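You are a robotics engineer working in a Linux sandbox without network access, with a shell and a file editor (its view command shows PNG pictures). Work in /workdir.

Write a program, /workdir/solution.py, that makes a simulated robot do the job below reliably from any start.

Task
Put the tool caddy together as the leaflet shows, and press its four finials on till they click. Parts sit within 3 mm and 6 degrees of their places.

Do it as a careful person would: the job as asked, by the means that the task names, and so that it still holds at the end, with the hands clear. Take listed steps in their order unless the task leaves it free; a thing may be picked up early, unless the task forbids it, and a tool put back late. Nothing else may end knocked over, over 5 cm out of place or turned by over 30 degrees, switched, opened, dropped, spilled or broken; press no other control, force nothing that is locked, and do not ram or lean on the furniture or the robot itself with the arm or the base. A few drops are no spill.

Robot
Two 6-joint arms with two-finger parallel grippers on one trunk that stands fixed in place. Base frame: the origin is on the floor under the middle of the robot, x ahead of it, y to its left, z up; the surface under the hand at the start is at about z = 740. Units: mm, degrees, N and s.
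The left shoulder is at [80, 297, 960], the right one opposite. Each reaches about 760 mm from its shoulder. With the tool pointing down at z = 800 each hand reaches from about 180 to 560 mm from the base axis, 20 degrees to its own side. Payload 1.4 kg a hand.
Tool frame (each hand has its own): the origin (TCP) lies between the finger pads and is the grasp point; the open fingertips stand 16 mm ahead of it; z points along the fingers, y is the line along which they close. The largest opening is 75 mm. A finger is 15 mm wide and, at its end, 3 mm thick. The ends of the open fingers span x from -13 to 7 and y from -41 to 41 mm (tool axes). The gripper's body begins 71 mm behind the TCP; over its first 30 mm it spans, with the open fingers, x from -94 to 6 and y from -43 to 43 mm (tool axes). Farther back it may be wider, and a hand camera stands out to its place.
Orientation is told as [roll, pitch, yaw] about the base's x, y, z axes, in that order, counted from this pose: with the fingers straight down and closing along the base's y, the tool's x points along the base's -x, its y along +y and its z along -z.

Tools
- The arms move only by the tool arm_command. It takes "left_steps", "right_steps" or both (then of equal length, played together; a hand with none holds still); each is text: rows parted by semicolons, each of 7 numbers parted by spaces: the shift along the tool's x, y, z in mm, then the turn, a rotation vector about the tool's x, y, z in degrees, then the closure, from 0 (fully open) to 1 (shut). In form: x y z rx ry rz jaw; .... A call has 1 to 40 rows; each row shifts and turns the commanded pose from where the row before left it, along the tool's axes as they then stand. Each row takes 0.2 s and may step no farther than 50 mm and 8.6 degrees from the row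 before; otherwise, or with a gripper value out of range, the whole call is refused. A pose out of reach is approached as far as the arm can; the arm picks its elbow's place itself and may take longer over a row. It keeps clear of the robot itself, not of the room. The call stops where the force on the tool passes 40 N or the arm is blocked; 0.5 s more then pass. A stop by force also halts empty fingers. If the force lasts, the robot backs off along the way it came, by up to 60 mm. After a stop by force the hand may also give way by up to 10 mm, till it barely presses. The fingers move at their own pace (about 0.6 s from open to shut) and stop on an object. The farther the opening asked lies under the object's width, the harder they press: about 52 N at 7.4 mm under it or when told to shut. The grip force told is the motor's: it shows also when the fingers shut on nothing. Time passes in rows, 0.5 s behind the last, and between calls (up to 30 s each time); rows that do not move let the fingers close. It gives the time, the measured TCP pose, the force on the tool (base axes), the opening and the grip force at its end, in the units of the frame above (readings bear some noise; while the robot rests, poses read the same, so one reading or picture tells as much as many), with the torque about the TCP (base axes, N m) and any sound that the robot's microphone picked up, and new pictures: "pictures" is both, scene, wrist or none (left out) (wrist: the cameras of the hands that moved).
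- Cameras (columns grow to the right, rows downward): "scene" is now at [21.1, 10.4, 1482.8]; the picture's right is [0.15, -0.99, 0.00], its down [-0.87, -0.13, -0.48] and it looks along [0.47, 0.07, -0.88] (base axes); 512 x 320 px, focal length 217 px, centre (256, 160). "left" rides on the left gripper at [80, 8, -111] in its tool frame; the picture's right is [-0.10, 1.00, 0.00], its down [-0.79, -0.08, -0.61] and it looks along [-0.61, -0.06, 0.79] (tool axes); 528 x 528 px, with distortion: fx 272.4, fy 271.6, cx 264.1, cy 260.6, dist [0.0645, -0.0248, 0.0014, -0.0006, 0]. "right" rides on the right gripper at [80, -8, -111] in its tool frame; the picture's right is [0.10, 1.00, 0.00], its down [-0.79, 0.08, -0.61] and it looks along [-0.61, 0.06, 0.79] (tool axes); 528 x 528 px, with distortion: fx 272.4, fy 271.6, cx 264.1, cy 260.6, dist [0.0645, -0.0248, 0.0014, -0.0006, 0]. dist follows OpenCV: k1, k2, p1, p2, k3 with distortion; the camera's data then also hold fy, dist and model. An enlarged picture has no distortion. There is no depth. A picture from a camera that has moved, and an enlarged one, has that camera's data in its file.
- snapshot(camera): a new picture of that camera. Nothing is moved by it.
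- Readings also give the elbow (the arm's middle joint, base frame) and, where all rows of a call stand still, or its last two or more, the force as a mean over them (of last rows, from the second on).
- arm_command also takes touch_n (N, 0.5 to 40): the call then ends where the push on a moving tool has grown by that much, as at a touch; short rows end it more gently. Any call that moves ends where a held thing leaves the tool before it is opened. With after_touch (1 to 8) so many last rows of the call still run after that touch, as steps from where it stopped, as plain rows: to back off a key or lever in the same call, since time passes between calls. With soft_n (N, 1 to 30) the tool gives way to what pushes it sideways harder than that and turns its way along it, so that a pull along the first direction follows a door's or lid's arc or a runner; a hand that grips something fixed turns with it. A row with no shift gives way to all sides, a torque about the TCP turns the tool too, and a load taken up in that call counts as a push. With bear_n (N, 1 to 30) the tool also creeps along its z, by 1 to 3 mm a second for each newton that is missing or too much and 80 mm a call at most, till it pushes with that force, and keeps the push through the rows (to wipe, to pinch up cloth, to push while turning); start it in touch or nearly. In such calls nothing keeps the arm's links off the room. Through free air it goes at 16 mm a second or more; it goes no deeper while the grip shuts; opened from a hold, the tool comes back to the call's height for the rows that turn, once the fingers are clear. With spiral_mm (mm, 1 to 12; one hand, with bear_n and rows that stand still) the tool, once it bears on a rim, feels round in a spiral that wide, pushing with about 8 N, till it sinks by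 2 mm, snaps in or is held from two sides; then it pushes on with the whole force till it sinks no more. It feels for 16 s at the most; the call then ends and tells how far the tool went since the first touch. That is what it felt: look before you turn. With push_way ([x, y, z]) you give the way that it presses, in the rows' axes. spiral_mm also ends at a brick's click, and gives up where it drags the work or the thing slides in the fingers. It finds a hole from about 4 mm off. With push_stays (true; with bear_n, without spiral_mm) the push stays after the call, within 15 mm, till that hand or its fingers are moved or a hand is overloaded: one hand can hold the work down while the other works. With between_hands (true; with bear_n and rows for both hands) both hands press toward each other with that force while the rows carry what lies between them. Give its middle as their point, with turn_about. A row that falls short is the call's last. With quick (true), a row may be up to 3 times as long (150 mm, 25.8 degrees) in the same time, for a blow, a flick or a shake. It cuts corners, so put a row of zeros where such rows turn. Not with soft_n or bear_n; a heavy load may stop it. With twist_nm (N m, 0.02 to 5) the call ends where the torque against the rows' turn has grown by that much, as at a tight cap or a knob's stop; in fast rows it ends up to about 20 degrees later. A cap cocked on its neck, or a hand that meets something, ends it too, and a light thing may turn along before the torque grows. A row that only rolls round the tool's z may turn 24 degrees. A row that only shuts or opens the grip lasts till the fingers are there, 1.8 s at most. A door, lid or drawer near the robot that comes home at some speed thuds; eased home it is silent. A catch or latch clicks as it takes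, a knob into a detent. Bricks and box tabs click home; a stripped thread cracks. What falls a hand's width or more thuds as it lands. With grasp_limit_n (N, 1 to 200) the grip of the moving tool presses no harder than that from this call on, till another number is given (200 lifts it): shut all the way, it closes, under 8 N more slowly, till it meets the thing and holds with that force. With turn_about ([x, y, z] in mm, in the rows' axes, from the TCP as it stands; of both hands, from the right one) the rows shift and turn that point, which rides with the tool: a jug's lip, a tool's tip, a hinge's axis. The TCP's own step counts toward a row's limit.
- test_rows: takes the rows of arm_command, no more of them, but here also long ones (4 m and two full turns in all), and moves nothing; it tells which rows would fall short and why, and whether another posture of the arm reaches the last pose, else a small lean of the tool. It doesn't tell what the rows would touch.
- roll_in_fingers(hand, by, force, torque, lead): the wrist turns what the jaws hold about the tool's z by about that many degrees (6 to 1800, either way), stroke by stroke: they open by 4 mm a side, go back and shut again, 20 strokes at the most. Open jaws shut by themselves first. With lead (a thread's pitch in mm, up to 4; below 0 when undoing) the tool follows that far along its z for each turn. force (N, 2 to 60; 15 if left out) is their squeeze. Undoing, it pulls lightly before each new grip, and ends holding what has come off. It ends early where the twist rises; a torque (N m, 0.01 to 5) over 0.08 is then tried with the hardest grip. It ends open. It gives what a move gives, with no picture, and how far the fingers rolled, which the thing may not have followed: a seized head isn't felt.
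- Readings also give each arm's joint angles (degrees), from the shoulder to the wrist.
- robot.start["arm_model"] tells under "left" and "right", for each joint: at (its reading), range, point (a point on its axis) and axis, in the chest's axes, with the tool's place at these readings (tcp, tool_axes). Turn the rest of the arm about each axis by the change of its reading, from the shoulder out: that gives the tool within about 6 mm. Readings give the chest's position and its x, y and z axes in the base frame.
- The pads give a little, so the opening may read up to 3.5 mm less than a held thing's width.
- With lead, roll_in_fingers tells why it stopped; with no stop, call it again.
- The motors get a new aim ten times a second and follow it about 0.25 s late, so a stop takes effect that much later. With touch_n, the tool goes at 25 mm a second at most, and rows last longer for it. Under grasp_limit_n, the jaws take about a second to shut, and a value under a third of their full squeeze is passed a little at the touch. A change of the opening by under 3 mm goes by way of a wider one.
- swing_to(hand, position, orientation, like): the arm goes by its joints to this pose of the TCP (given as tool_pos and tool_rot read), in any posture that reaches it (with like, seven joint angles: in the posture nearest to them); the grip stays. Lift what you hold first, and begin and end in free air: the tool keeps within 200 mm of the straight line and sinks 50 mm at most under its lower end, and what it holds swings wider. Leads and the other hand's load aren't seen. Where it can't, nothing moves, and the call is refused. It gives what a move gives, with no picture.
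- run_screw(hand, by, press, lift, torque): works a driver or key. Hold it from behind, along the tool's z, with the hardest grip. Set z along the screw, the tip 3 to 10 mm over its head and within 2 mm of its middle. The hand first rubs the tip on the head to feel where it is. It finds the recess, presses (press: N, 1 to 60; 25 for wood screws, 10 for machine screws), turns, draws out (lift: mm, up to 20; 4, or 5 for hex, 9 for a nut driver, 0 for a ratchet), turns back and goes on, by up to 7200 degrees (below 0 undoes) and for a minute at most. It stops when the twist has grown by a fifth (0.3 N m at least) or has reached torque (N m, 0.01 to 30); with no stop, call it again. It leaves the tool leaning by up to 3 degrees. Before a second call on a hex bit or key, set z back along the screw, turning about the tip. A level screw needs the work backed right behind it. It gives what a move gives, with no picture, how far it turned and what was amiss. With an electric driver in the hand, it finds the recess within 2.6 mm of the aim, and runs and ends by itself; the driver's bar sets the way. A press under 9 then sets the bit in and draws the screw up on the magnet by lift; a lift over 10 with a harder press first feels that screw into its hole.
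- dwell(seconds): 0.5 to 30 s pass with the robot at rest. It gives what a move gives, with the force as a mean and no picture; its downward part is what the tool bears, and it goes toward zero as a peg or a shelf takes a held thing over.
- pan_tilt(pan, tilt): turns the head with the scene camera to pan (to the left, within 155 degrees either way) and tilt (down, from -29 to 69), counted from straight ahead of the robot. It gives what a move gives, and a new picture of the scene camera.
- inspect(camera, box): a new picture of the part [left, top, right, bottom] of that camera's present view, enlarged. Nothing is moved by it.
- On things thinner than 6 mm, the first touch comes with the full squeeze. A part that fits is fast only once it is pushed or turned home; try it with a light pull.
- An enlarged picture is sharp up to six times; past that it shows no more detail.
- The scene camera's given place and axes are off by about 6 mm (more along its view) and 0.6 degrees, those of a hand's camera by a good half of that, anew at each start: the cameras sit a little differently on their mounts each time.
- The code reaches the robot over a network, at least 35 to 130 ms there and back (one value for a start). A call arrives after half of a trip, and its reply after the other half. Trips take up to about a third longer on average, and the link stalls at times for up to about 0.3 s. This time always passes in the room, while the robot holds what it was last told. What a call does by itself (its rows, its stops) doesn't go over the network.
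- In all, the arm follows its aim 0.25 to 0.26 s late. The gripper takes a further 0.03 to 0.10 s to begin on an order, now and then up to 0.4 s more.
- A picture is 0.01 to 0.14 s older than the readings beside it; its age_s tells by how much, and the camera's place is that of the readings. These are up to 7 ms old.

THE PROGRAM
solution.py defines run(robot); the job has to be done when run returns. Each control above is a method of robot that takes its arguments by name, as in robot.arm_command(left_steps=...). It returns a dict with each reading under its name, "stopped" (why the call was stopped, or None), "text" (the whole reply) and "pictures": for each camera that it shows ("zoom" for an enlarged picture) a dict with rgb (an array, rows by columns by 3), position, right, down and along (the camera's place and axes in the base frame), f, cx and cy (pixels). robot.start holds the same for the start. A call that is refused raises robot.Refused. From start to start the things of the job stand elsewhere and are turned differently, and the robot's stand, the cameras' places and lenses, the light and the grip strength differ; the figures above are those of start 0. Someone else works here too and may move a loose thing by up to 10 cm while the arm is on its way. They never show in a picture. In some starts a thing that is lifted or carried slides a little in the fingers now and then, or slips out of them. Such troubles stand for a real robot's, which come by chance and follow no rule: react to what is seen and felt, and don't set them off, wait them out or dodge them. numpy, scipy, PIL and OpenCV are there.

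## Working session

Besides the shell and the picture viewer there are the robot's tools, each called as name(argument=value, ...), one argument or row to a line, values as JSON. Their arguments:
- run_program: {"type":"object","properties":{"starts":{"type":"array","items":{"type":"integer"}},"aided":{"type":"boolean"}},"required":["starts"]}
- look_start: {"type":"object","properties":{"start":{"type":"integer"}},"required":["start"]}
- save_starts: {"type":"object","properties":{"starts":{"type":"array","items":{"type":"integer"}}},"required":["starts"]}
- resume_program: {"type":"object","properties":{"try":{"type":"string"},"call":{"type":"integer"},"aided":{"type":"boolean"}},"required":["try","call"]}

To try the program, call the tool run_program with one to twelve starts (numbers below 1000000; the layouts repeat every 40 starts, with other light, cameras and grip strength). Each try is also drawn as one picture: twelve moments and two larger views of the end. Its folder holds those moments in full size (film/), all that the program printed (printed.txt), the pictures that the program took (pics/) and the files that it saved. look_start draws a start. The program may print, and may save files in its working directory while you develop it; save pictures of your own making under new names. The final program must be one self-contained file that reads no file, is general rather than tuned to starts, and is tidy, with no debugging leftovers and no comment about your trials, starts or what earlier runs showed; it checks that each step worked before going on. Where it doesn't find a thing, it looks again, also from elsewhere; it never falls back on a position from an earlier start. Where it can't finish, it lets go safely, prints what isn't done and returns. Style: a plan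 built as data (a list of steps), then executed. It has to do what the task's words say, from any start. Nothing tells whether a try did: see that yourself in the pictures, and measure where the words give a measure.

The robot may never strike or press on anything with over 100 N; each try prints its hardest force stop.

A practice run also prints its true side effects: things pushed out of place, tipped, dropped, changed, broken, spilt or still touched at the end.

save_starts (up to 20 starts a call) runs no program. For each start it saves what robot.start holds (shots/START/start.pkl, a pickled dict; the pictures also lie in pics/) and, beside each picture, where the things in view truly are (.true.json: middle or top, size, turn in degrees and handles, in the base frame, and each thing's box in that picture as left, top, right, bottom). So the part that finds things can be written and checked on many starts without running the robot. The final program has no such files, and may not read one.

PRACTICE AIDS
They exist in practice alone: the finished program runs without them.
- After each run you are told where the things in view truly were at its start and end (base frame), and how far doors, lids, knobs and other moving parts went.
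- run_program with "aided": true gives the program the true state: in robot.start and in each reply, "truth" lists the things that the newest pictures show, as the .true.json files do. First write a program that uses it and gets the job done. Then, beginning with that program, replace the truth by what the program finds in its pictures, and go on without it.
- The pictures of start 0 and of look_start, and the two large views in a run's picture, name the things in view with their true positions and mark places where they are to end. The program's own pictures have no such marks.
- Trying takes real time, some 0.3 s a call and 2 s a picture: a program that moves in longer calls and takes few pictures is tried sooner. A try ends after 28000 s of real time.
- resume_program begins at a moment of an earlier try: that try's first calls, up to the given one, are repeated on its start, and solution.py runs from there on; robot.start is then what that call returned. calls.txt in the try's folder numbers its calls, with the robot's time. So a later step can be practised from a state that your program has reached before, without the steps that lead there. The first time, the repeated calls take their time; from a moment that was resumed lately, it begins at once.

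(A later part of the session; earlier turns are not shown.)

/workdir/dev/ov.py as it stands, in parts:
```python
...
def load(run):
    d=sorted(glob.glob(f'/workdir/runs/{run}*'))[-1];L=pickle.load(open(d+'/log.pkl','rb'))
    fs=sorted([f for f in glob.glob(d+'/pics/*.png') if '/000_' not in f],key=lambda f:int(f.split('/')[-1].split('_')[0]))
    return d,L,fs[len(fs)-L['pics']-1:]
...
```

```bash
cd /workdir && cat src/j_room.py src/k_hands.py src/z_run.py
```

```text
# ----------------------------------------------------------------------------
# Choosing where to slide the base and the racks, so that the hands reach
# ----------------------------------------------------------------------------

def slides(bench, stand):
    """The motions on offer for a stand, and what each costs; the first is to stay."""
    if stand is bench.base:
        steps = itertools.product(range(-240, 91, 30), range(-150, 151, 30), (0, -30, 30, -60, 60))
    elif stand is bench.panel_rack:
        steps = [(*stand.frame()[:2, 1] * length, 0) for length in range(-270, 271, 15)]
    else:
        steps = itertools.product(range(-120, 121, 30), range(-120, 121, 30), (0,))
    steps = np.array(sorted(steps, key=norm))
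    middle = shift(*stand.frame()[:3, 3])
    motions = np.array([middle @ flat(x, y, 0, yaw) @ inv(middle) for x, y, yaw in steps])
    corners = carry(stand.frame(), stand.shape.corners) if stand is bench.base else stand.frame()[None, :3, 3]
    inside = bench.on_top(corners @ motions[:, :3, :3].transpose(0, 2, 1) + motions[:, None, :3, 3]).min(1)
    keep = inside >= min(8 if stand is bench.base else 70, inside[0])
    return motions[keep], (norm(steps[:, :2], axis=1) / 150 + np.abs(steps[:, 2]) / 60)[keep]


def ease_after(bench, kind, stand, motions):
    """How easy the hardest job of a kind would be after each motion; a rack is taken to follow the base's needs."""
    def taking(arm, part):
        if part.holder is stand:
            return rate_taking(bench, arm, part, motions @ part.frame())[0]
        rates = rate_taking(bench, arm, part, part.frame()[None])[0]
        if part.holder in bench.stands:
            at_best = rate_taking(bench, arm, part, slides(bench, part.holder)[0] @ part.frame())[0].max(0)
            rates = np.maximum(rates, at_best - (7 if kind is POST else 1))
        return rates

    base = (motions if stand is bench.base else np.eye(4)[None]) @ bench.base.frame()
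    taking = np.moveaxis(np.array([[taking(arm, part) for part in bench.waiting(kind)] for arm in bench.arms]), 2, 0)
    setting = np.array([rate_setting(arm, kind, base[:, None] @ np.array(bench.free_seats(kind)))[0] for arm in bench.arms])
    return np.minimum(pairings(join_rates(kind.grip, taking, np.moveaxis(setting, 1, 0)))[1].max(-1), EASY)


def grips_on(bench, stand):
    """Where a stand can be taken hold of: (body, frame on it, grip, cost)."""
    parts = bench.on(stand)
    if stand is bench.base:
        own = [(spin(z=90), BASE_RIB)] * all(part.kind is POST for part in parts)
    elif stand is bench.panel_rack:
        own = [(shift(y=y), RACK_RIB) for y in RACK_PITCH * np.arange(-2.5, 3)
               if all(abs(part.seat[1, 3] - y) > RACK_PITCH for part in parts)]
    else:
        own = [(shift(x=x), ACROSS_RACK) for x in (0, -58, 58) if not parts]
    return ([(stand, frame, grip, norm(frame[:3, 3]) / 100) for frame, grip in own]
            + [(part, np.eye(4), part.kind.grip, 4 + norm(part.seat[:2, 3]) / 100) for part in parts if part.kind is not FINIAL])


def slid(stand, motion, share):
    """A stand's motion part of the way."""
    return blend(stand.frame(), motion @ stand.frame(), share) @ inv(stand.frame())


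def swept(bench, stand, motion):
    """The solids of a stand and its parts at steps along a motion."""
    count = int(norm((motion @ stand.frame() - stand.frame())[:3, 3]) / 40 + abs(yaw_of(motion)) / 20) + 1
    return [(body.shape, slid(stand, motion, k / count) @ body.frame())
            for k in range(count, 0, -1) for body in (stand, *bench.on(stand))]


def hold_for(bench, stand, motion):
    """A hold by which to slide a stand, if only loose finials are in its way."""
    mine = [stand, *bench.on(stand)]
    fixed = bench.solids(*mine, *bench.loose(), *bench.held())
    needed = min(18, clearance([body.solid() for body in mine], fixed))
    if clearance(swept(bench, stand, motion), fixed + [TRUNK], needed) < needed:
        return None
    motions = [shift(z=z) @ slid(stand, motion, share) for share, z in ((0, 0), (0, 35), (0.5, 0), (1, 0), (1, 35))]
    at_goal = [(shape, inv(motion) @ frame) for shape, frame in fixed]
    return choose_hold(bench, grips_on(bench, stand), motions, lambda body: bench.solids(body, stand) + at_goal)


def in_the_way(bench, solids):
    return [part for part in bench.loose() if clearance([part.solid()], solids) < 20]


def choose_slide(bench, stand, kind):
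    """The motion of a stand that makes the jobs of a kind, and those to come, markedly easier; or None."""
    kinds = [later for later in KINDS[KINDS.index(kind):-1]
             if any(stand in (bench.base, part.holder) for part in bench.waiting(later))]
    urgent = kinds if stand is bench.base else [kind]
    if min((ease_after(bench, other, stand, np.eye(4)[None])[0] for other in urgent), default=EASY) > EASY - 3:
        return None
    motions, costs = slides(bench, stand)
    eases = np.array([ease_after(bench, other, stand, motions) for other in kinds])
    values = eases[0] + 0.6 * eases.min(0) + 0.2 * eases.mean(0) - costs
    best = (values[0] + 2, None)
    for k in np.argsort(-values)[:60]:
        if values[k] <= best[0]:
            break
        hold = hold_for(bench, stand, motions[k])
        if hold:
            value = values[k] - len(in_the_way(bench, swept(bench, stand, motions[k]))) - max(6 - hold.score, 0) / 3
            best = max(best, (value, motions[k]), key=lambda entry: entry[0])
    say('slide?', stand.name, 'now', eases[:, 0], 'best', eases[:, values.argmax()], values[0], best[0])
    return best[1]


def choose_spot(bench, arm, finial, keep_off):
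    """A free place on the table, within easy reach, where a held finial can be set down."""
    spots = np.array(list(itertools.product(range(230, 520, 25), range(-450, 451, 25), [TABLE_Z + 10])), float)
    solids = bench.solids(finial) + keep_off
    free = np.min([shape.distance(carry(inv(frame), spots)) for shape, frame in solids] + [bench.on_top(spots) + 20], axis=0)
    frames = np.array([shift(x, y, TABLE_Z) for x, y, _ in spots])
    rates = {each: rate_setting(each, FINIAL, frames)[0] for each in bench.arms}
    values = np.minimum(rates[arm][:, finial.way], EASY) + np.max([rate.min(1) for rate in rates.values()], axis=0) / 4 + np.minimum(free, 65) / 6
    values -= np.abs(spots[:, 1]) / 150
    for k in np.argsort(-np.where(free > 35, values, -np.inf))[:30]:
        rate, turn_there = rate_setting(arm, FINIAL, frames[k], bench.solids(finial))
        if rate[finial.way] > 4:
            return frames[k] @ spin(z=turn_there[finial.way])
    raise Trouble("there is no free place for a finial")
# ----------------------------------------------------------------------------
# Taking, carrying and fitting
# ----------------------------------------------------------------------------

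HOVER = 7.0
PECKS = [(0, 0), (0, 0), (0, 0), (0.9, 0), (-0.9, 0), (0, 0.9), (0, -0.9), (0, 0), (1.2, 1.2), (-1.2, -1.2), (1.2, -1.2), (-1.2, 1.2)]
SEATING_N, SNAPPING_N = (10,), (14, 22, 30, 34)


def travel(bench, arm, tool, gap=None):
    """Takes a hand to or near a pose; the other one is parked first."""
    for other in bench.arms:
        if other is not arm and tool is not PARKED[arm.name]:
            park(bench, other)
    gap = arm.gap if gap is None else gap
    arm.follow(choose_route(bench, arm, arm.near(tool), gap), gap, rest=2)


def park(bench, arm):
    if norm(arm.frame()[:3, 3] - PARKED[arm.name][:3, 3]) > 60:
        travel(bench, arm, PARKED[arm.name])


def look_at(bench, arm, body, close=False):
    """Finds a stand, a part with its stand, or a loose part with the hand's camera."""
    views = bench.pictures(arm, carry(body.frame(), body.shape.middle) if close else None)
    stand = body.holder or body
    if stand in bench.stands:
        bench.see_stand(arm, views, stand)
    if body not in bench.stands:
        bench.see_part(arm, views, body)


def above(body, tool):
    """How far a tool has to rise for its fingertips to be level with a body's top."""
    return carry(body.frame(), body.shape.corners)[:, 2].max() - carry(tool, (0, 0, 16))[2]


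def take_hold(bench, hold):
    """Brings the fingers round a thing and shuts them."""
    arm, body, grip = hold.arm, hold.body, hold.grip
    rise = above(body, hold.tool()) + 11
    travel(bench, arm, shift(z=rise + 40) @ hold.tool(), grip.gap)
    look_at(bench, arm, body)
    for _ in range(6):
        arm.settle(shift(z=rise) @ hold.tool())
        look_at(bench, arm, body)
        off = carry(inv(shift(z=rise) @ hold.tool()) @ arm.frame(), (0, 0, 16)) - (0, 0, 16)
        say('pre-grasp', off)
        if abs(off[1]) > 2.5 or norm(off) > 5:
            continue
        arm.glide(hold.tool(), 7, free=False)
        say('down', (inv(hold.tool()) @ arm.frame())[:3, 3], turn_of(inv(hold.tool()) @ arm.frame()))
        short = arm.frame()[2, 3] - hold.tool()[2, 3]
        if short < 3:
            break
        arm.rise(rise - short)
    else:
        raise Trouble(f"the fingers did not get round the {body.name}")
    arm.ease()
    arm.grip(0)
    say('opening', arm.opening)
    if not -4.5 < arm.opening - grip.width < 2:
        raise Trouble(f"the fingers did not shut on the {body.name}")


def release(bench, arm, body, grip):
    """Opens the fingers and draws them off upward."""
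    arm.ease()
    arm.grip(grip.gap)
    arm.rise(10, 5)
    arm.rise(above(body, arm.frame()) + 25)
    arm.take_aim()


def check_held(arm, part):
    if arm.opening < part.kind.grip.width - 4.5:
        raise Trouble(f"the {part.name} has slipped out")


def pick(bench, hold):
    arm, part, kind = hold.arm, hold.body, hold.body.kind
    take_hold(bench, hold)
    off = inv(hold.tool()) @ arm.frame()
    tool = kind.grip.ways[hold.way][0] @ pose(off[:3, 3] * (1, 0, 1), turn(turn_of(off) * (0, 1, 0)))
    lift = max(kind.lift, kind.entry + 20) if part.holder is bench.base else kind.lift
    part.put(arm, inv(tool), [0] * 6, tool[:3, 3])
    part.loosen(bench.in_fingers(part, 1.2, 0.35))
    part.way, part.best_score = hold.way, 0.62
    arm.rise(20, 5)
    arm.rise(lift - 20)
    check_held(arm, part)


def insert(bench, arm, part, seat):
    """Lowers a held part into its seat; where it meets an edge, lifts it, looks and tries again."""
    kind = part.kind

    def tool(height, aside=(0, 0)):
        return bench.target(kind, seat) @ shift(*aside, height) @ inv(part.local())

    def feet():
        return carry(inv(bench.target(kind, seat)) @ part.frame(), kind.feet) - kind.feet

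    def look(close):
        check_held(arm, part)
        points = carry(part.frame(), kind.feet)
        views = bench.pictures(arm, points[norm(points - arm.camera.frame()[:3, 3], axis=1).argmin()] if close else None)
        bench.see_held(arm, views, part)
        bench.see_stand(arm, views, bench.base, 0.33 if close else 0.44)
        for guide in bench.guides(kind, seat):
            bench.see(arm, views, guide, [(0.1, 0.1, 0, 0.05, 0.05, 0.3)], 0.5, 0.45)
        say('feet', feet().ravel(), 'held', bench.belief[part])

    def lower(aside):
        for height in (*np.arange(kind.entry - 11, 0, -16), -7):
            arm.glide(tool(height, aside), 3.5 if height > kind.entry - 20 else 6, free=False)
            say('lower', float(height), feet().ravel())
            check_held(arm, part)
            if feet()[:, 2].mean() > height + 8.5:
                break
        return feet()[:, 2].mean()

    travel(bench, arm, tool(kind.entry + 45))
    look(close=False)
    arm.clicked = False
    for aside in PECKS:
        for _ in range(3):
            arm.settle(tool(kind.entry + HOVER, aside))
            say('settled', feet().ravel())
            if np.abs(feet()[:, :2] - aside).max() < 1.3:
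                break
        look(close=True)
        if np.abs(feet()[:, :2] - aside).max() > 1.3:
            arm.settle(tool(kind.entry + HOVER, aside))
            say('settled', feet().ravel())
        if lower(aside) < kind.entry - 4.5 - 3 * (kind.entry > 20):
            for force in SNAPPING_N if kind is FINIAL else SEATING_N:
                if not arm.clicked:
                    arm.push(force, carry(part.frame(), np.mean(kind.feet, axis=0)))
                    say('pushed', feet().ravel())
            arm.ease()
            say('eased', feet().ravel())
            if arm.clicked if kind is FINIAL else feet()[:, 2].mean() < 2:
                return
        arm.rise(kind.entry + HOVER - feet()[:, 2].mean(), 6)
    raise Trouble(f"the {part.name} does not go in")


def let_go(bench, arm, part, seat):
    """Lets go of a part in its seat, and looks whether it sits there."""
    kind, seat = part.kind, inv(bench.base.frame()) @ bench.target(part.kind, seat)
    part.put(bench.base, seat, (0.5, 0.5, 0.3, 0.6, 0.6, 0 if kind is FINIAL else 1.2))
    release(bench, arm, part, kind.grip)
    look_at(bench, arm, part)
    off = inv(seat) @ part.local()
    say('slack', bench.belief[part])
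    part.fitted = (carry(off, kind.feet) - kind.feet)[:, 2].max() < 2.5 or kind is FINIAL


def set_down(bench, arm, part, keep_off=()):
    """Stands a held finial on a free place of the table."""
    spot = choose_spot(bench, arm, part, list(keep_off))
    travel(bench, arm, shift(z=35) @ spot @ inv(part.local()))
    check_held(arm, part)
    bench.see_held(arm, bench.pictures(arm), part)
    arm.settle(shift(z=10) @ spot @ inv(part.local()))
    arm.glide(shift(z=-6) @ spot @ inv(part.local()), 4, free=False)
    part.put(None, shift(*part.frame()[:2, 3], TABLE_Z), on_table(3, 0))
    release(bench, arm, part, FINIAL.grip)
    look_at(bench, arm, part)


def move_finial(bench, finial, keep_off=()):
    hold = choose_hold(bench, [(finial, np.eye(4), FINIAL.grip, 0)], (np.eye(4), shift(z=FINIAL.lift)), bench.solids)
    if hold:
        pick(bench, hold)
        set_down(bench, hold.arm, finial, keep_off)
    return hold is not None


def slide(bench, stand, goal):
    """Slides a stand over the table, after moving the finials that are in its way."""
    motion = goal @ inv(stand.frame())
    for finial in in_the_way(bench, swept(bench, stand, motion)):
        move_finial(bench, finial, swept(bench, stand, motion))
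    hold = hold_for(bench, stand, motion)
    if hold is None:
        raise Trouble(f"the {stand.name} cannot be slid")
    say('SLIDE', stand.name, stand.frame()[:2, 3], '->', goal[:2, 3], yaw_of(motion), hold.arm.name, hold.body.name, hold.score)
    arm = hold.arm
    take_hold(bench, hold)
    start, tool = stand.frame(), inv(stand.frame()) @ arm.frame()
    bench.homes.setdefault(stand, start)
    length = norm((goal - start)[:3, 3]) + 1.5 * abs(yaw_of(goal @ inv(start)))
    arm.haul(lambda share: blend(start, goal, share) @ tool, length)
    now = arm.frame() @ inv(tool)
    stand.put(None, flat(*now[:2, 3], bench.stands[stand], yaw_of(now)), on_table(3, 2))
    release(bench, arm, hold.body, hold.grip)
    look_at(bench, arm, stand)
    say('slid', (inv(goal) @ stand.frame())[:3, 3], yaw_of(inv(goal) @ stand.frame()))
# ----------------------------------------------------------------------------
# The steps of the job
# ----------------------------------------------------------------------------

def take_stock(bench, _=None):
    """Lifts and parks the hands, and finds everything anew."""
    for arm in bench.arms:
        for part in bench.on(arm):
            if arm.opening < part.kind.grip.width - 4.5:
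                part.holder = part.seat = None
        if bench.table is None:
            arm.follow(arm.route(arm.near(PARKED[arm.name])))
        elif norm(arm.frame()[:3, 3] - PARKED[arm.name][:3, 3]) > 60:
            arm.ease()
            if not bench.on(arm) and arm.gap == 0:
                arm.grip(arm.opening + 8)
            arm.rise(20, 5)
            arm.rise(max(925 - arm.frame()[2, 3], 10))
            arm.take_aim()
            park(bench, arm)
    bench.survey()
    for body in bench.bodies(): body.holder is None and say(body.name, body.frame()[:3, 3], yaw_of(body.frame()))
    for part in bench.held():
        if part.kind is FINIAL:
            set_down(bench, part.holder, part)


def fit_all(bench, kind):
    """Fits the parts of a kind one by one, first sliding the base or their rack where the hands would not reach."""
    while bench.free_seats(kind):
        if not bench.waiting(kind):
            raise Trouble(f"a {kind.name} is not to be seen")
        for stand in dict.fromkeys([bench.base] + [part.holder for part in bench.waiting(kind)]):
            motion = choose_slide(bench, stand, kind) if stand in bench.stands else None
            if motion is not None:
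                slide(bench, stand, motion @ stand.frame())
        hold, seat = choose_job(bench, kind)
        if kind is FINIAL and hold.score < 4 and move_finial(bench, hold.body):
            hold, seat = choose_job(bench, kind)
        arm, part = hold.arm, hold.body
        say('JOB', kind.name, hold.score, arm.name, part.frame()[:3, 3], kind.grip.ways[hold.way][0][:3, 3], 'lean', np.degrees(np.arccos(-kind.grip.ways[hold.way][0][2, 2])), seat[:3, 3])
        if hold.score < -9:
            raise Trouble(f"a {kind.name} or its seat is out of reach")
        if part.holder is not arm:
            pick(bench, hold)
        insert(bench, arm, part, seat)
        let_go(bench, arm, part, seat)
        if not part.fitted:
            raise Trouble(f"the {kind.name} does not sit right")


def put_back(bench, _):
    """Slides the racks that were moved back to where they stood."""
    for rack, home in list(bench.homes.items()):
        def astray():
            return norm((rack.frame() - home)[:3, 3]) > 22 or abs(yaw_of(inv(home) @ rack.frame())) > 12

        if rack is not bench.base and astray():
            slide(bench, rack, home)
            if astray():
                raise Trouble(f"the {rack.name} is not back in its place")


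def clear_hands(bench, _):
    for arm in bench.arms:
        park(bench, arm)


PLAN = [("find the parts", take_stock, None),
        ("stand the four posts in the base", fit_all, POST),
        ("set the two dividers into their slots", fit_all, DIVIDER),
        ("slide the two long panels between the posts", fit_all, LONG_PANEL),
        ("slide the two short panels between the posts", fit_all, SHORT_PANEL),
        ("set the handle board into the dividers", fit_all, HANDLE),
        ("press the four finials on", fit_all, FINIAL),
        ("put the racks back", put_back, None),
        ("take the hands away", clear_hands, None)]
TRIES = 6


def carry_out(bench, action, subject):
    """Does a step; after trouble it takes stock and tries again."""
    for attempt in range(TRIES):
        try:
            if attempt and action is not take_stock:
                take_stock(bench)
            action(bench, subject)
            return True
        except (Trouble, bench.robot.Refused) as trouble:
            print(f"Trouble: {trouble}.")
            say('TROUBLE', trouble)
    return False


def run(robot):
    bench = Bench(robot)
    for k, (_, action, subject) in enumerate(PLAN):
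        if not carry_out(bench, action, subject):
            print("Not done:", "; ".join(name for name, _, _ in PLAN[k:]))
            return
    print("The caddy is put together.")
```

```bash
cd /workdir && cat dev/spy.py dev/e11.py lg.sh dev/ov.py dev/cr.py dev/fake.py lay.py; ls runs runs/018_start3 runs/018_start3/film
```

```text
# ---- development only ----
import pickle, time, traceback
np.set_printoptions(precision=2, suppress=True, linewidth=200)
LOG = {'calls': [], 'obs': [], 'lines': [], 'data': []}
def say(*a):
    t = LOG['calls'][-1][2].get('t') if LOG['calls'] else 0
    LOG['lines'].append(f"[{len(LOG['calls'])}] " + ' '.join(str(np.round(x, 2)) if isinstance(x, (float, np.ndarray)) else str(x) for x in a))
class Spy:
    def __init__(s, robot): s._r = robot; s.start = robot.start; s.Refused = robot.Refused
    def __getattr__(s, name):
        f = getattr(s._r, name)
        def call(**k):
            r = f(**k)
            LOG['calls'].append((name, k, {a: b for a, b in r.items() if a not in ('pictures',)}))
            for c, p in (r.get('pictures') or {}).items(): p['id'] = LOG['pics'] = LOG.get('pics', -1) + 1
            if r.get('stopped'): say('STOPPED', r['stopped'])
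            return r
        return call
_View_init = View.__init__
def _init(self, picture):
    _View_init(self, picture); self.id = picture.get('id')
View.__init__ = _init
_observe = observe
def observe(camera, views, body, others, along=(), *a, **k):
    before = body.frame(); eye0 = camera.frame(); t0 = time.process_time()
    fit = _observe(camera, views, body, others, along, *a, **k)
    rel = inv(inv(eye0) @ before) @ inv(camera.frame()) @ body.frame()
    LOG['obs'].append(dict(n=len(LOG['calls']), ids=[v.id for v in views], cam=camera.name, eye0=eye0, eye=camera.frame(), before=before, score=fit.score, motion=fit.motion,
        things=[(b.name, b.frame()) for b in (body, *along)], others=[(b.name, b.frame(), getattr(b, 'opening', None)) for b in others]))
    say(f"obs{len(LOG['obs'])-1}", camera.name, body.name, f"s={fit.score:.2f} n={fit.count} chi={norm(getattr(fit,'amounts',0)):.1f}", rel[:3, 3].round(1), turn_of(rel).round(1), f"{time.process_time()-t0:.1f}s")
    return fit
_run = run
def run(robot):
    t0 = time.time()
    try: _run(Spy(robot))
    except Exception: say(traceback.format_exc()); print(traceback.format_exc()[-900:])
    finally:
        pickle.dump(LOG, open('log.pkl', 'wb')); open('log.txt', 'w').write('\n'.join(LOG['lines']) + '\n')
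        print('real %.0f s, calls %d' % (time.time() - t0, len(LOG['calls'])))
_full=run
def run(robot):
    global TRIES
    TRIES=2
    if abs(robot.start['right_tool_pos'][0]-260.9)<.5 and abs(robot.start['right_tool_pos'][1]+70.1)<.5:
        del PLAN[2:6]
    else:
        del PLAN[4:7]
    _full(robot)
#!/bin/bash
# lg.sh run from to [pattern to drop]
sed -E 's/ +/ /g; s/\[ /[/g; s/ \]/]/g; s/-?0\.0*([] ])/0\1/g' runs/$1/log.txt | awk -F'[][]' -v a=$2 -v b=$3 '$2>=a && $2<=b' | grep -v -E "${4:-^$}" | cut -c1-${5:-130}
# ov.py run obs... : overlays of logged observations (before = red, after = yellow)
from lib import *
def shape_of(name,opening=None):
    if name in SIDE: return make_hand(round(opening))
    n=name.rstrip(' 0123456789')
    return {'base':make_base,'post rack':lambda:make_rack(110,26),'panel rack':lambda:make_rack(40,145),'post':make_post,'divider':make_divider,'short panel':lambda:make_panel(47.4),'long panel':lambda:make_panel(77.4),'handle board':make_handle,'finial':make_finial,'fingers':make_open_fingers}[n]()
def load(run):
    d=sorted(glob.glob(f'/workdir/runs/{run}*'))[-1];L=pickle.load(open(d+'/log.pkl','rb'))
    fs=sorted([f for f in glob.glob(d+'/pics/*.png') if '/000_' not in f],key=lambda f:int(f.split('/')[-1].split('_')[0]))
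    return d,L,fs[len(fs)-L['pics']-1:]
def sight(d,L,fs,k,j=-1):
    o=L['obs'][k];i=o['ids'][j]
    v=View(loadpic(fs[i] if isinstance(i,int) else d+f"/pics/000_{o['cam']}.png"));v.frame=o['eye']
    return v,[(shape_of(n),f) for n,f in o['things']],[(shape_of(n,w),f) for n,f,w in o['others']],o
if __name__=='__main__':
    d,L,fs=load(sys.argv[1]);ims=[];sc=float(sys.argv[2])
    for k in sys.argv[3:]:
        v,th,oth,o=sight(d,L,fs,int(k))
        im=overlay(v,th,oth,2);cv2.putText(im,f"obs{k} s={o['score']:.2f}",(5,30),0,1,(255,255,255),2);ims.append(im)
    save(ims,3,scale=sc/2)
# cr.py run half scale obs... : crops round the observed thing, with edge match colours
from ov import *
d,L,fs=load(sys.argv[1]);ims=[];H=int(sys.argv[2]);sc=float(sys.argv[3])
for a in sys.argv[4:]:
    k,j=(a.split(':')+['0'])[:2];v,th,oth,o=sight(d,L,fs,int(k),int(j))
    u=v.pixels(carry(th[0][1],th[0][0].corners));c=np.clip(((u.min(0)+u.max(0))/2).astype(int),H,v.size-H)
    im=cv2.resize(np.clip(v.rgb,0,255).astype(np.uint8),None,fx=sc,fy=sc,interpolation=cv2.INTER_CUBIC);p,n=edge_samples(v,th,oth)
    if len(p):
      off,cl=edge_offsets(v,p,n,2)
      for u,x,b in zip(v.pixels(p),off,cl):
        g=b*np.exp(-.5*(x/.7)**2);cv2.circle(im,tuple(int(round((x+.5)*sc-.5)) for x in u),1,(int(255*(1-g)),int(255*g),255*(1-g)),-1)
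    im=im[int((c[1]-H)*sc):int((c[1]+H)*sc),int((c[0]-H)*sc):int((c[0]+H)*sc)].copy();cv2.putText(im,f"{a} {o['score']:.2f}",(3,14),0,.5,(255,255,0),1);ims.append(im)
save(ims,max(1,int(1300/(2*H*sc))))
# a bench built from true layouts, for trying the choices without the robot
from lib import *
def say(*a): print(*[np.round(x,1) if isinstance(x,(float,np.ndarray)) else x for x in a])
import builtins;builtins.say=say
class R: pass
def things(s):
    th={}
    for c in ['scene','left','right']:
        for t in json.load(open(f'../shots/{s}/pics/000_{c}.true.json'))['things']: th[(t['name'],tuple(t['centre']))]=t
    return list(th.values())
EDGE={0:190,1:190,2:275,3:330,4:230,5:190,6:190,7:190,8:290,9:190}
def fake(s):
    r=R();r.start=pickle.load(open(f'../shots/{s}/start.pkl','rb'));b=Bench(r);tr=things(s);T=lambda n:[t for t in tr if t['name']==n]
    t=T('caddy base')[0];b.base.put(None,truepose(t,756),[0]*6)
    t=max(T('short panel'),key=lambda t:t['centre'][0]);b.panel_rack.put(None,truepose(t,760),[0]*6)
    t=max(T('grooved post'),key=lambda t:t['centre'][1]);b.post_rack.put(None,truepose(t,760)@shift(87),[0]*6)
    for t in T('turned finial'): b.add(FINIAL).put(None,shift(*t['centre'][:2],740),[0]*6)
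    near=min(min(carry(x.frame(),x.shape.corners)[:,0]) for x in b.bodies())
    b.table=ConvexHull(rectangle(EDGE.get(s,max(190,near-30)),900,-520,620)).equations
    for a in b.arms: a.q=a.aim=a.near(PARKED[a.name])
    return b
def shake(b,rs):
    for st in b.stands: st.seat=shift(*rs.normal(size=2)*(25,15))@st.seat@spin(z=rs.normal()*(60 if st is b.base else 6))
def movefin(b,f,off,out):
    h=choose_hold(b,[(f,np.eye(4),FINIAL.grip,0)],(np.eye(4),shift(z=35)),b.solids)
    if h is None: out.append('fin-STUCK');return False
    f.way=h.way;spot=choose_spot(b,h.arm,f,off);out.append(f"fin{h.score:.0f}>({spot[0,3]:.0f},{spot[1,3]:.0f})");f.seat=shift(*spot[:3,3]);return True
def doslide(b,st,m,out):
    for f in in_the_way(b,swept(b,st,m)): movefin(b,f,swept(b,st,m),out)
    h=hold_for(b,st,m)
    if h is None: out.append('NOHOLD');return
    b.homes.setdefault(st,st.frame());d=(m@st.seat-st.seat)[:2,3];st.seat=m@st.seat
    out.append(f"[{st.name[:3]} {d[0]:.0f},{d[1]:.0f},{yaw_of(m):.0f} {h.arm.name[0]}:{h.body.name[:3]}{h.score:.0f}]")
if __name__=='__main__':
    builtins.say=lambda *a:None;import lib;lib.say=builtins.say
    for s in map(int,sys.argv[1:]):
        b=fake(s%100);out=[];t0=time.time()
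        if s>=100: shake(b,np.random.default_rng(s))
        for kind in KINDS:
          out.append('|')
          while b.waiting(kind):
            for st in dict.fromkeys([b.base]+[p.holder for p in b.waiting(kind)]):
                m=choose_slide(b,st,kind) if st in b.stands else None
                if m is not None: doslide(b,st,m,out)
            h,seat=choose_job(b,kind)
            if kind is FINIAL and h.score<4 and movefin(b,h.body,[],out): h,seat=choose_job(b,kind)
            out.append(f"{h.arm.name[0]}{h.score:.0f}"+(f"/{np.degrees(np.arccos(-kind.grip.ways[h.way][0][2,2])):.0f}" if h.score<10 else ''));h.body.put(b.base,seat,[0]*6);h.body.fitted=True
        for r,home in list(b.homes.items()):
            if r is not b.base: doslide(b,r,home@inv(r.frame()),out)
        print(s,' '.join(out),f'{time.time()-t0:.0f}s',flush=True)
import json,glob,sys
for s in range(int(sys.argv[1]),int(sys.argv[2])):
    th={}
    for c in ['scene','left','right']:
        for t in json.load(open(f'shots/{s}/pics/000_{c}.true.json'))['things']:
            th[(t['name'],tuple(t['centre']))]=t
    print('---',s)
    names={}
    for (n,c),t in th.items(): names.setdefault(n,[]).append(t)
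    for n,ts in names.items():
        print('  ',n,ts[0]['size'],' '.join(f"({t['centre'][0]:.0f},{t['centre'][1]:.0f},{t['centre'][2]:.0f}|{t['yaw']:.0f})" for t in ts))
runs:
002_start1
003_start5
004_start5
005_start0
005_start18
005_start7
005_start9
006_start5
007_start0
007_start5
008_start0
008_start5
009_start0
010_start0
011_start19
011_start7
012_start19
012_start7
013_start18
013_start19
013_start7
014_start3
015_start0
015_start1
015_start2
015_start3
015_start4
015_start5
015_start6
015_start7
015_start8
015_start9
016_start0
016_start18
017_start18
018_start0
018_start3

runs/018_start3:
calls.txt
film
film.png
log.pkl
log.txt
pics
printed.txt
solution.py

runs/018_start3/film:
00_0s.png
01_24s.png
02_48s.png
03_76s.png
04_105s.png
05_136s.png
06_176s.png
07_224s.png
08_284s.png
09_357s.png
10_442s.png
11_521s.png
```

View /workdir/start0/pics/000_scene.png

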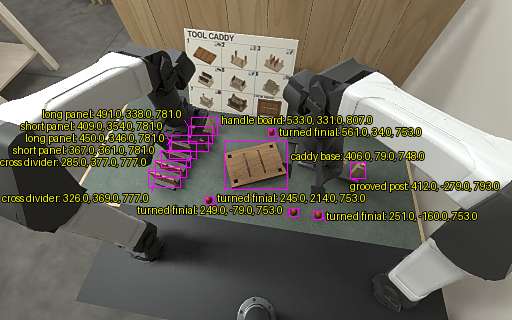

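```bash
cd /workdir && ./lg.sh 018_start3 120 200 'File|\^|^ ' 150 | head -90
```

```text
[120] settled [2.04 -0.65 20.81]
[121] settled [-0.25 -0.93 21.28]
[123] obs47 right post s=0.55 n=356 chi=0.6 [0 0 0] [0 0 0] 0.6s
[123] obs48 right base s=0.64 n=194 chi=1.3 [-0.2 0.9 -0.2] [0 0 -0.2] 0.5s
[123] feet [0.2 -1.28 20.05] held [-2.11 -0.32 2.05 0.88 -5.38 -0.86]
[124] lower 3.0 [-5.98 -0.86 16.4]
[126] settled [0.74 -0.62 20.31]
[128] obs49 right post s=0.56 n=356 chi=0.3 [0 0 0] [0 0 0] 0.5s
[128] obs50 right base s=0.62 n=200 chi=0.9 [-0.2 -0.5 -0.1] [-0.1 0 0] 0.4s
[128] feet [0.72 0.52 19.03] held [-2.11 -0.32 2.06 0.85 -5.41 -0.86]
[129] lower 3.0 [-4.95 -2.79 16.45]
[131] settled [-1.13 -0.14 22.23]
[133] obs51 right post s=0.56 n=355 chi=0.4 [0 0 0] [0 0 0] 0.5s
[133] obs52 right base s=0.64 n=186 chi=0.6 [-0.1 0.4 0.1] [0 0 -0.1] 0.4s
[133] feet [-1.18 0.24 21.1] held [-2.13 -0.31 2.06 0.83 -5.44 -0.86]
[134] lower 3.0 [-6.88 -1.85 16.46]
[136] settled [2.49 0.34 20.61]
[137] settled [1.7 0.67 19.99]
[138] settled [-0.21 1.29 22.98]
[140] obs53 right post s=0.56 n=357 chi=0.3 [0 0 0] [0 0 0] 0.5s
[140] obs54 right base s=0.64 n=188 chi=0.4 [-0.2 0.1 0] [0 0 0] 0.4s
[140] feet [-0.15 1.75 21.87] held [-2.13 -0.3 2.07 0.82 -5.47 -0.88]
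[141] lower 3.0 [-6.37 -0.8 16.29]
[143] settled [-2.7 -0.99 23.44]
[144] settled [-0.97 -0.54 20.96]
[146] obs55 right post s=0.56 n=358 chi=0.6 [0 0 0] [0 -0.1 0] 0.5s
[146] obs56 right base s=0.67 n=190 chi=1.6 [0.2 -1.4 -0.1] [-0.1 0 0.2] 0.4s
[146] feet [-1.52 1.98 19.85] held [-2.17 -0.3 2.05 0.78 -5.52 -0.89]
[147] settled [-0.72 0.32 21.45]
[148] lower 3.0 [-4.44 -1.56 15.92]
[150] settled [0.15 -0.53 23.27]
[152] obs57 right post s=0.56 n=358 chi=0.4 [0 0 0] [0 0 0] 0.5s
[152] obs58 right base s=0.64 n=188 chi=0.5 [0 -0.4 0] [0 0 0] 0.4s
[152] feet [-0.08 1.05 22.1] held [-2.2 -0.29 2.05 0.75 -5.55 -0.9]
[153] lower 3.0 [-6.75 -1.21 16.38]
[155] settled [3.43 1.44 16.75]
[156] settled [2.01 1.34 21.04]
[158] obs59 right post s=0.56 n=360 chi=0.5 [0.1 0 0] [0 -0.1 0] 0.6s
[158] obs60 right base s=0.61 n=200 chi=1.2 [-0.3 0.9 -0.2] [0 0 -0.1] 0.4s
[158] feet [2.19 1.42 19.8] held [-2.19 -0.28 2.07 0.72 -5.62 -0.89]
[159] lower 3.0 [-5.49 -1.43 16.3]
[161] settled [-1.7 -1.34 21.93]
[163] obs61 right post s=0.57 n=357 chi=0.3 [0 0 0] [0 0 0] 0.6s
[163] obs62 right base s=0.62 n=186 chi=1.1 [0.1 -0.9 0] [-0.1 0 0.1] 0.4s
[163] feet [-2.15 0.47 20.83] held [-2.2 -0.27 2.08 0.7 -5.64 -0.89]
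[164] settled [-1.04 -1.36 21.25]
[165] lower 3.0 [-8.19 -2.47 16.7]
[167] settled [1.33 -0.53 18.85]
[169] obs63 right post s=0.56 n=357 chi=0.2 [0 0 0] [0 0 0] 0.5s
[169] obs64 right base s=0.61 n=206 chi=0.6 [0 -0.6 0.1] [0 0 0.1] 0.4s
[169] feet [0.87 1.27 17.55] held [-2.2 -0.27 2.07 0.69 -5.68 -0.88]
[170] settled [-0.38 -0.93 22.87]
[171] lower 3.0 [-3.95 -1.78 16.06]
[173] settled [-0.65 -0.35 19.15]
[174] settled [-1.68 1.31 20.7]
[176] obs65 right post s=0.56 n=357 chi=0.4 [0 0 0] [0 0 0] 0.5s
[176] obs66 right base s=0.67 n=191 chi=1.0 [0.2 -0.8 0] [-0.1 0 0] 0.4s
[176] feet [-2.04 2.73 19.45] held [-2.23 -0.26 2.07 0.67 -5.67 -0.88]
[177] settled [-1.99 2.28 20.94]
[178] lower 3.0 [-7.12 0.78 16.33]
[179] TROUBLE the post does not go in
[189] obs67 head base s=0.87 n=549 chi=1.3 [1.6 -1.3 0.8] [-0.1 0 1.6] 0.6s
[190] obs68 head panel rack s=0.83 n=789 chi=0.4 [-0.6 -1.6 -0.1] [0 0 -0.1] 0.5s
[191] obs69 head post rack s=0.75 n=347 chi=0.3 [1. 0.8 -0.1] [0 0 -0.9] 0.6s
[191] base [430.91 60.24 756.] -146.43
[191] panel rack [618.37 245.48 760] -84.11
[191] post rack [565.48 -303.61 760] -108.92
[191] finial [527.8 -452.96 740] 0.0
[191] finial [467.64 -446.37 740] 0.0
[191] finial [463.75 -175.61 740] 0.0
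[191] finial [395.25 -123.57 740] 0.0
[191] JOB post 7.05 right [198.27 -368.96 960.79] [1. 0 60] lean 42.0 [-83. -53. 0]
[193] obs70 right post s=0.62 n=204 chi=0.2 [0 0 0] [0 0 0] 0.4s
[193] obs71 right base s=0.77 n=95 chi=0.3 [2.2 -3.4 0.3] [-0.2 0 -0.1] 0.4s
[193] feet [-3.47 3.97 56.16] held [-2.31 -0.26 2.03 0.66 -5.67 -0.84]
[194] settled [-0.14 1.65 20.86]
[195] settled [-1.04 0.55 20.58]
[197] obs72 right post s=0.56 n=359 chi=0.7 [0.1 0 0] [0 -0.1 0] 0.6s
[197] obs73 right post s=0.59 n=360 chi=1.3 [0.1 -0.2 0.1] [-0.3 0.1 0.3] 0.9s
[197] obs74 right base s=0.62 n=190 chi=1.4 [0.6 -0.4 -1.1] [0 -0.2 0.2] 0.6s
[197] feet [-1.33 2.47 20.01] held [-2.32 -0.26 2.06 0.61 -5.76 -0.82]
[198] settled [-0.17 -1.09 18.98]
[199] lower 3.0 [-5.43 -1.91 16.72]
```

View /workdir/runs/018_start3/film.png

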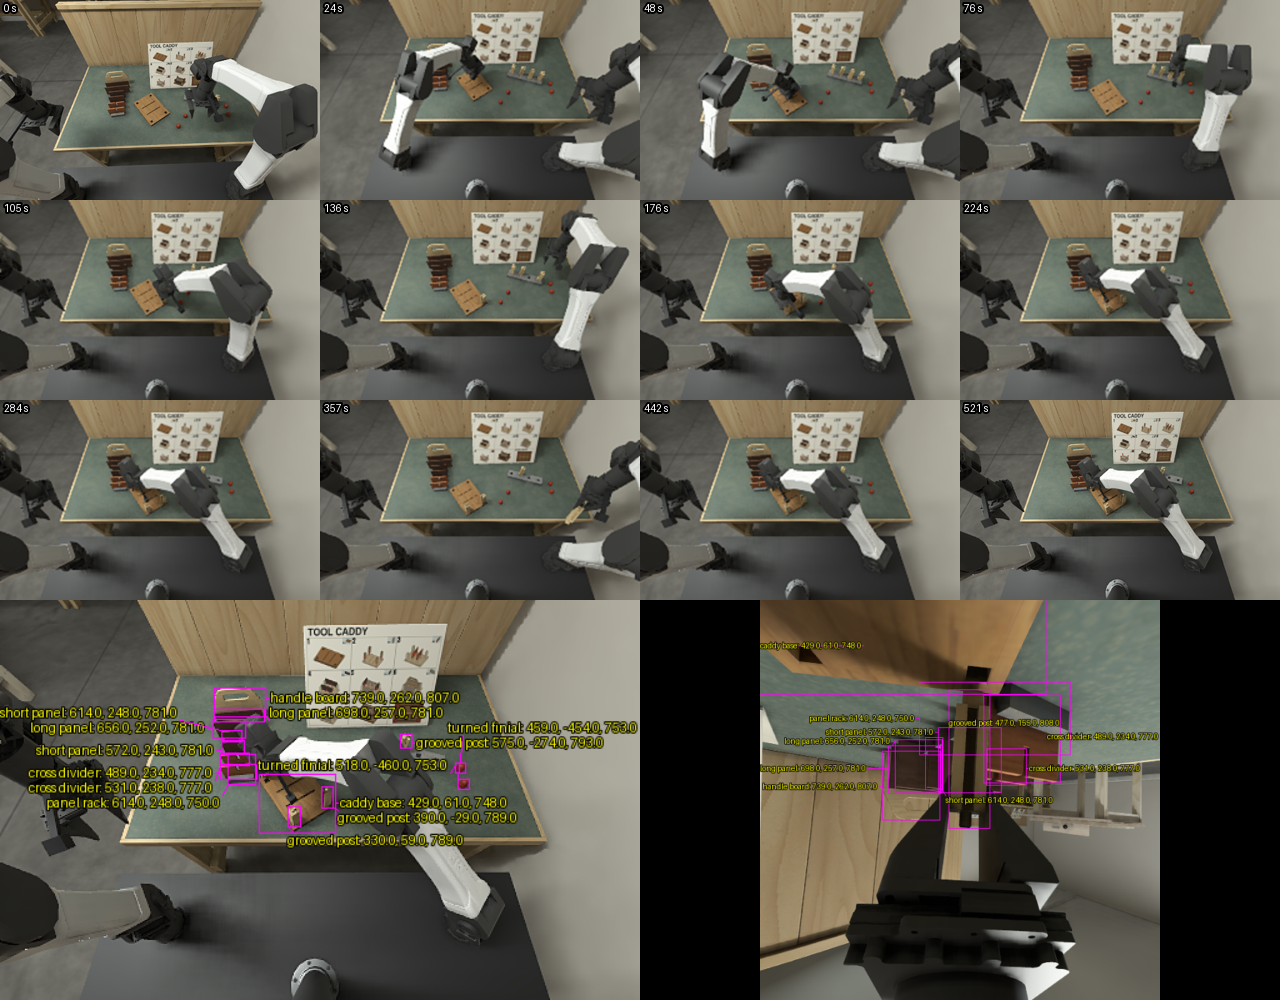

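```bash
cd /workdir/dev && python ov.py 018_start3 0.8 47 48 49 && python - <<'E'
from ov import *
d,L,fs=load('018_start3')
for i in range(119,131):
    n,k,r=L['calls'][i]
    if 'right_tool_pos' in r: print(i+1,n,r['right_tool_pos'],r['right_tool_rot'],r['right_joint angles'] if 'right_joint angles' in r else '',r['right_ft_force'],r['right_ft_torque'])
E
```

```text
120 arm_command [460.0, 155.3, 839.1] [5.5, -47.9, 29.3] [50.5, 50.8, 0.0, 74.9, 7.0, 100.3, 14.3] [-1.5, 0.6, 1.6] [-0.06, 0.06, 0.07]
121 arm_command [461.4, 156.1, 839.6] [6.0, -48.4, 28.8] [50.4, 50.8, 0.0, 75.1, 6.3, 100.3, 14.4] [-0.7, -0.3, 2.6] [-0.05, 0.08, 0.1]
124 arm_command [466.0, 157.4, 834.6] [6.4, -49.6, 28.0] [50.3, 51.6, 0.0, 75.6, 3.7, 100.6, 14.4] [-0.9, -0.3, 6.0] [-0.19, 0.2, 0.06]
125 arm_command [468.0, 159.1, 842.7] [6.4, -49.8, 27.9] [50.2, 51.3, 0.0, 74.2, 5.2, 100.6, 14.4] [-1.6, -1.7, -3.1] [0.09, -0.06, 0.08]
126 arm_command [461.5, 154.6, 838.5] [5.6, -48.5, 29.0] [50.4, 50.7, 0.0, 75.5, 5.9, 100.5, 14.3] [1.4, 0.0, 2.6] [-0.07, 0.05, 0.08]
129 arm_command [464.0, 158.6, 834.7] [6.5, -49.7, 28.4] [50.4, 51.4, 0.0, 76.1, 3.4, 100.4, 14.3] [-0.7, -0.2, 4.7] [-0.23, 0.12, 0.01]
130 arm_command [464.1, 158.7, 837.9] [6.6, -49.7, 28.2] [50.4, 51.1, 0.0, 75.9, 3.8, 100.4, 14.4] [0.6, 0.6, -2.5] [0.01, -0.09, -0.01]
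131 arm_command [463.3, 155.6, 840.4] [5.6, -48.5, 28.9] [50.3, 50.9, 0.0, 74.6, 6.6, 100.4, 14.2] [-0.6, -1.2, 3.4] [-0.07, 0.04, 0.08]
```

View /workdir/pics/m.png

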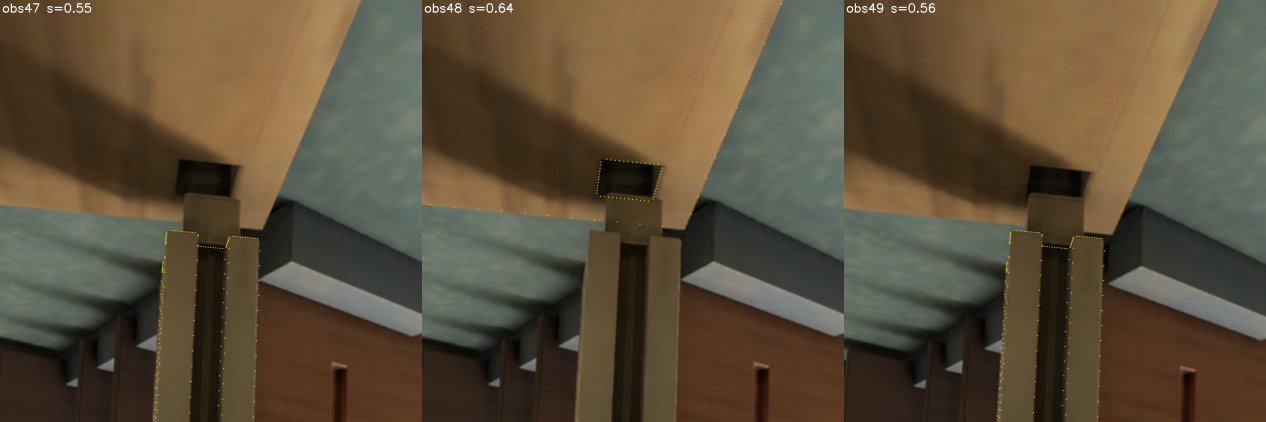

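```bash
cd /workdir && tail -8 runs/018_start3/log.txt | cut -c1-150; ./lg.sh 018_start3 0 119 'obs[0-9]|File|\^|^ |settled|haul' 150 | tail -42; ./lg.sh 018_start0 0 300 'obs[0-9]|File|\^|^ |settled|haul|pre-grasp|down|opening' 170 | head -70
```

```text
[266] settled [ 3.47  2.42 17.81]
[267] settled [-3.79 -0.03 23.66]
[269] obs95 right post s=0.58 n=358 chi=0.5 [-0.1 -0.  -0. ] [-0.   0.1  0. ] 0.5s
[269] obs96 right base s=0.64 n=183 chi=0.9 [-0.1  0.9 -0.1] [ 0.   0.  -0.2] 0.4s
[269] feet [-3.86 -0.26 22.72] held [-2.14 -0.19  2.06  0.36 -5.57 -0.53]
[270] settled [-1.59  2.02 22.01]
[271] lower 3.0 [-7.76  0.95 16.47]
[272] TROUBLE the post does not go in
[17] down [0.16 2.09 -1.24] [-0.07 -0.28 -0.12]
[19] opening 48.5
[33] slid [-1.3 -2.52 0] -0.28
[33] JOB post 11.7 right [568.48 -320.43 760] [-1. 0 60] lean 30 [83. 53. 0]
[38] pre-grasp [4.36 0.79 0.69]
[39] down [0.78 -1.16 0.76] [-0.06 0.37 0.04]
[41] opening 21.6
[45] feet [5.36 -6.97 56.74] held [0.59 -0.09 1.03 -0.11 -0.06 0.14]
[50] feet [-0.56 -2.44 20.13] held [0.69 0.01 1. -0.16 0.13 0.29]
[52] lower 3.0 [-1.29 -0.6 2.6]
[53] lower -7.0 [-1.25 1.32 1.27]
[54] push 10 [-0.02 2.66 1.66 4.38 -0.11 0.13] [1.0, 1.7, 8.4] [0.05, 0.01, 0.02] ['t:105.2']
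[54] pushed [-2.41 0.92 0.47]
[55] eased [-0.82 -0.39 2.27]
[59] feet [2.1 -0.68 22.19] held [0.75 0.02 0.97 -0.14 0.22 0.28]
[61] lower 3.0 [-0.95 -1.71 4.14]
[62] lower -7.0 [-1.35 0.71 0.81]
[63] push 10 [0.05 2.8 1.57 4.69 -0.13 -0.07] [0.3, 1.2, 9.6] [-0.01, 0.01, -0.04] ['t:120.8']
[63] pushed [-2.48 -0.48 0.1]
[64] eased [-0.74 -0.92 1.71]
[70] slack [0.37 -0.05 0.2 -0.04 0.42 0.09]
[70] JOB post 12.37 right [542.57 -381.41 760] [0 -1. 60] lean 15.0 [83. -53. 0]
[74] pre-grasp [-0.83 0.84 -1.71]
[75] down [-0.1 0.62 0.09] [0.24 0.07 0.19]
[77] opening 21.1
[81] feet [4.27 -0.84 54.89] held [-0.06 1.05 1.25 -0.22 -0.37 -0.05]
[85] feet [2.59 0.44 19.2] held [-0.09 1.19 1.09 -0.27 -0.5 -0.32]
[87] lower 3.0 [-2.3 0.26 2.29]
[88] lower -7.0 [-1.32 1.02 0.64]
[89] push 10 [0.09 2.99 1.27 1.46 0.13 -0.28] [-1.2, -0.7, 9.1] [-0.06, -0.05, -0.01] ['t:173.2']
[89] pushed [0.04 0.15 -0.06]
[90] eased [0.15 1.47 1.56]
[96] slack [-0.18 0.52 0.13 -0.23 0 0.87]
[96] JOB post 7.07 right [595.31 -220.76 760] [1. 0 60] lean 42.0 [-83. -53. 0]
[100] pre-grasp [0.49 -1.91 -0.61]
[101] down [1.6 1.14 0.85] [-0.19 -0.06 -0.09]
[103] opening 21.6
[107] feet [11.69 3.57 46.16] held [-1.91 -0.34 2.42 0.9 -5.64 -0.48]
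[110] feet [-1.41 1.17 23.5] held [-1.97 -0.33 2.15 0.9 -5.34 -0.76]
[112] lower 3.0 [-4.43 -1.64 16.22]
[116] feet [1.11 -0.04 18.93] held [-2.06 -0.33 2.06 0.91 -5.33 -0.83]
[117] lower 3.0 [-5.25 -3.08 16.35]
[10] base [399.01 77.27 756.] 114.17
[10] panel rack [403.1 352.51 760] -100.98
[10] post rack [421.88 -195.73 760] -102.85
[10] finial [550.98 30.2 740] 0.0
[10] finial [237.6 -164.55 740] 0.0
[10] finial [235.7 -83.15 740] 0.0
[10] finial [231.5 212.08 740] 0.0
[10] JOB post 12.7 right [415.43 -224. 760] [-1. 0 60] lean 15.0 [-83. 53. 0]
[21] feet [-5.07 3.97 57.62] held [-0.09 0.09 -0.02 0.28 0.34 0.09]
[25] feet [-0.19 0.82 22.41] held [-0.2 0.05 -0.1 0.31 0.31 0.12]
[26] lower 3.0 [0.5 -2.12 3.07]
[27] lower -7.0 [-0.51 0.64 -0.19]
[28] push 10 [-0.08 2.9 1.49 1.28 -0.18 -0.07] [0.9, 1.6, 9.2] [-0.05, 0.15, -0.01] ['t:57.5']
[28] pushed [-0.81 -0.59 -0.58]
[29] eased [0.51 -1.57 1.]
[35] slack [0.06 0.07 0.04 0.12 0.03 -0.24]
[35] JOB post 12.03 right [403.54 -278.95 760] [1. 0 60] lean 15.0 [83. 53. 0]
[46] feet [3.87 -1.43 60.23] held [1.1 -0.26 -0.63 -0.06 -0.25 0.19]
[50] feet [1. -1.26 20.11] held [1.27 -0.23 -0.57 0.3 -0.36 0.26]
[51] lower 3.0 [2.36 1.33 3.3]
[52] lower -7.0 [0.31 0.15 -0.1]
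[53] push 10 [-0.09 3.35 1.49 0.8 0.19 -0.13] [2.0, 2.1, 9.9] [-0.04, 0.13, -0.03] ['t:106.7']
[53] pushed [1.06 -0.36 -0.66]
[54] eased [2. 1.47 1.01]
[60] slack [-0.15 -0.18 0.05 -0.23 0.07 -0.27]
[60] JOB post 11.66 right [429.07 -164.54 760] [0 1. 60] lean 30 [-83. -53. 0]
[71] feet [1.53 0.92 60.76] held [0.04 0.17 -0.39 0.59 -0.16 -0.02]
[74] feet [0.69 0.83 22.82] held [0.05 0.19 -0.41 0.57 -0.15 -0.07]
[75] lower 3.0 [-1.96 0.14 4.16]
[76] lower -7.0 [0.36 0.1 -0.67]
[77] push 10 [-0.12 3.57 1.76 4.61 -0.58 0.21] [-0.6, -1.0, 7.7] [0.03, 0.08, 0.03] ['t:152.6']
[77] pushed [-0.17 1.85 -2.34]
[78] eased [-0.24 0.01 0.21]
[84] slack [0.08 0.31 -0.04 0.39 -0.09 -0.16]
[84] JOB post 11.18 left [441.43 -107.56 760] [0 -1. 60] lean 30 [83. -53. 0]
[96] feet [-6.01 1.37 62.77] held [0.19 -1.53 0.78 0.13 0.49 -0.05]
[100] feet [-2.52 0.05 18.88] held [0.22 -1.44 0.68 -0.01 0.47 0.07]
[102] lower 3.0 [1.27 -0.25 3.]
[103] lower -7.0 [1.53 -0.25 0.32]
[104] push 10 [0.08 2.33 1.71 2.5 1.67 0.01] [0.1, 0.2, 8.8] [0.14, -0.05, 0.02] ['t:213.0']
[104] pushed [0.73 -2.42 -0.37]
[105] eased [0.28 -0.52 0.63]
[111] slack [0.01 0.33 -0.03 0.25 -0.13 0.5]
[111] JOB finial 7.29 right [237.6 -164.55 740] [6. 0 18.86] lean 30 [-83. 53. 70]
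[123] feet [3.69 -0.99 55.74] held [-2.77 0.22 0.24 0.29 -14.9 0.03]
[128] feet [1.87 1.59 22.33] held [-2.64 0.09 0.83 0.73 -14.21 0.11]
[130] lower -7.0 [-2.32 2.46 2.88]
[131] push 14 [0.24 3.87 1.42 -1.4 11.34 0.14] [-2.7, -2.3, 13.7] [0.07, -0.03, 0] ['t:272.6']
[131] pushed [0.9 1.07 -0.71]
[132] push 22 [0.21 5.96 2.54 -2.27 18.76 0.15] [-1.5, -0.7, 19.6] [0.18, 0.03, -0.03] ['t:274.4']
[132] pushed [2.96 0.29 -3.21]
[133] push 30 [0.01 7.76 3.53 -3.57 25.75 -0.16] [-3.1, 0.9, 28.3] [0.15, 0.12, 0.01] ['t:276.2', 'heard:snap']
[133] pushed [3.17 -2.58 -7.95]
[134] STOPPED stopped in row 6 (right hand): the arm was blocked; the commanded pose is now the measured one
[134] TROUBLE the right arm was stopped (stopped in row 6 (right hand): the arm was blocked; the commanded pose is now the measured one)
[146] base [407.61 73.66 756.] 113.28
[146] panel rack [415.73 348.86 760] -101.88
[146] post rack [424.82 -199.14 760] -103.29
[146] finial [550.98 30.2 740] 0.0
[146] finial [235.7 -83.15 740] 0.0
[146] finial [231.5 212.08 740] 0.0
[153] Traceback (most recent call last):
```

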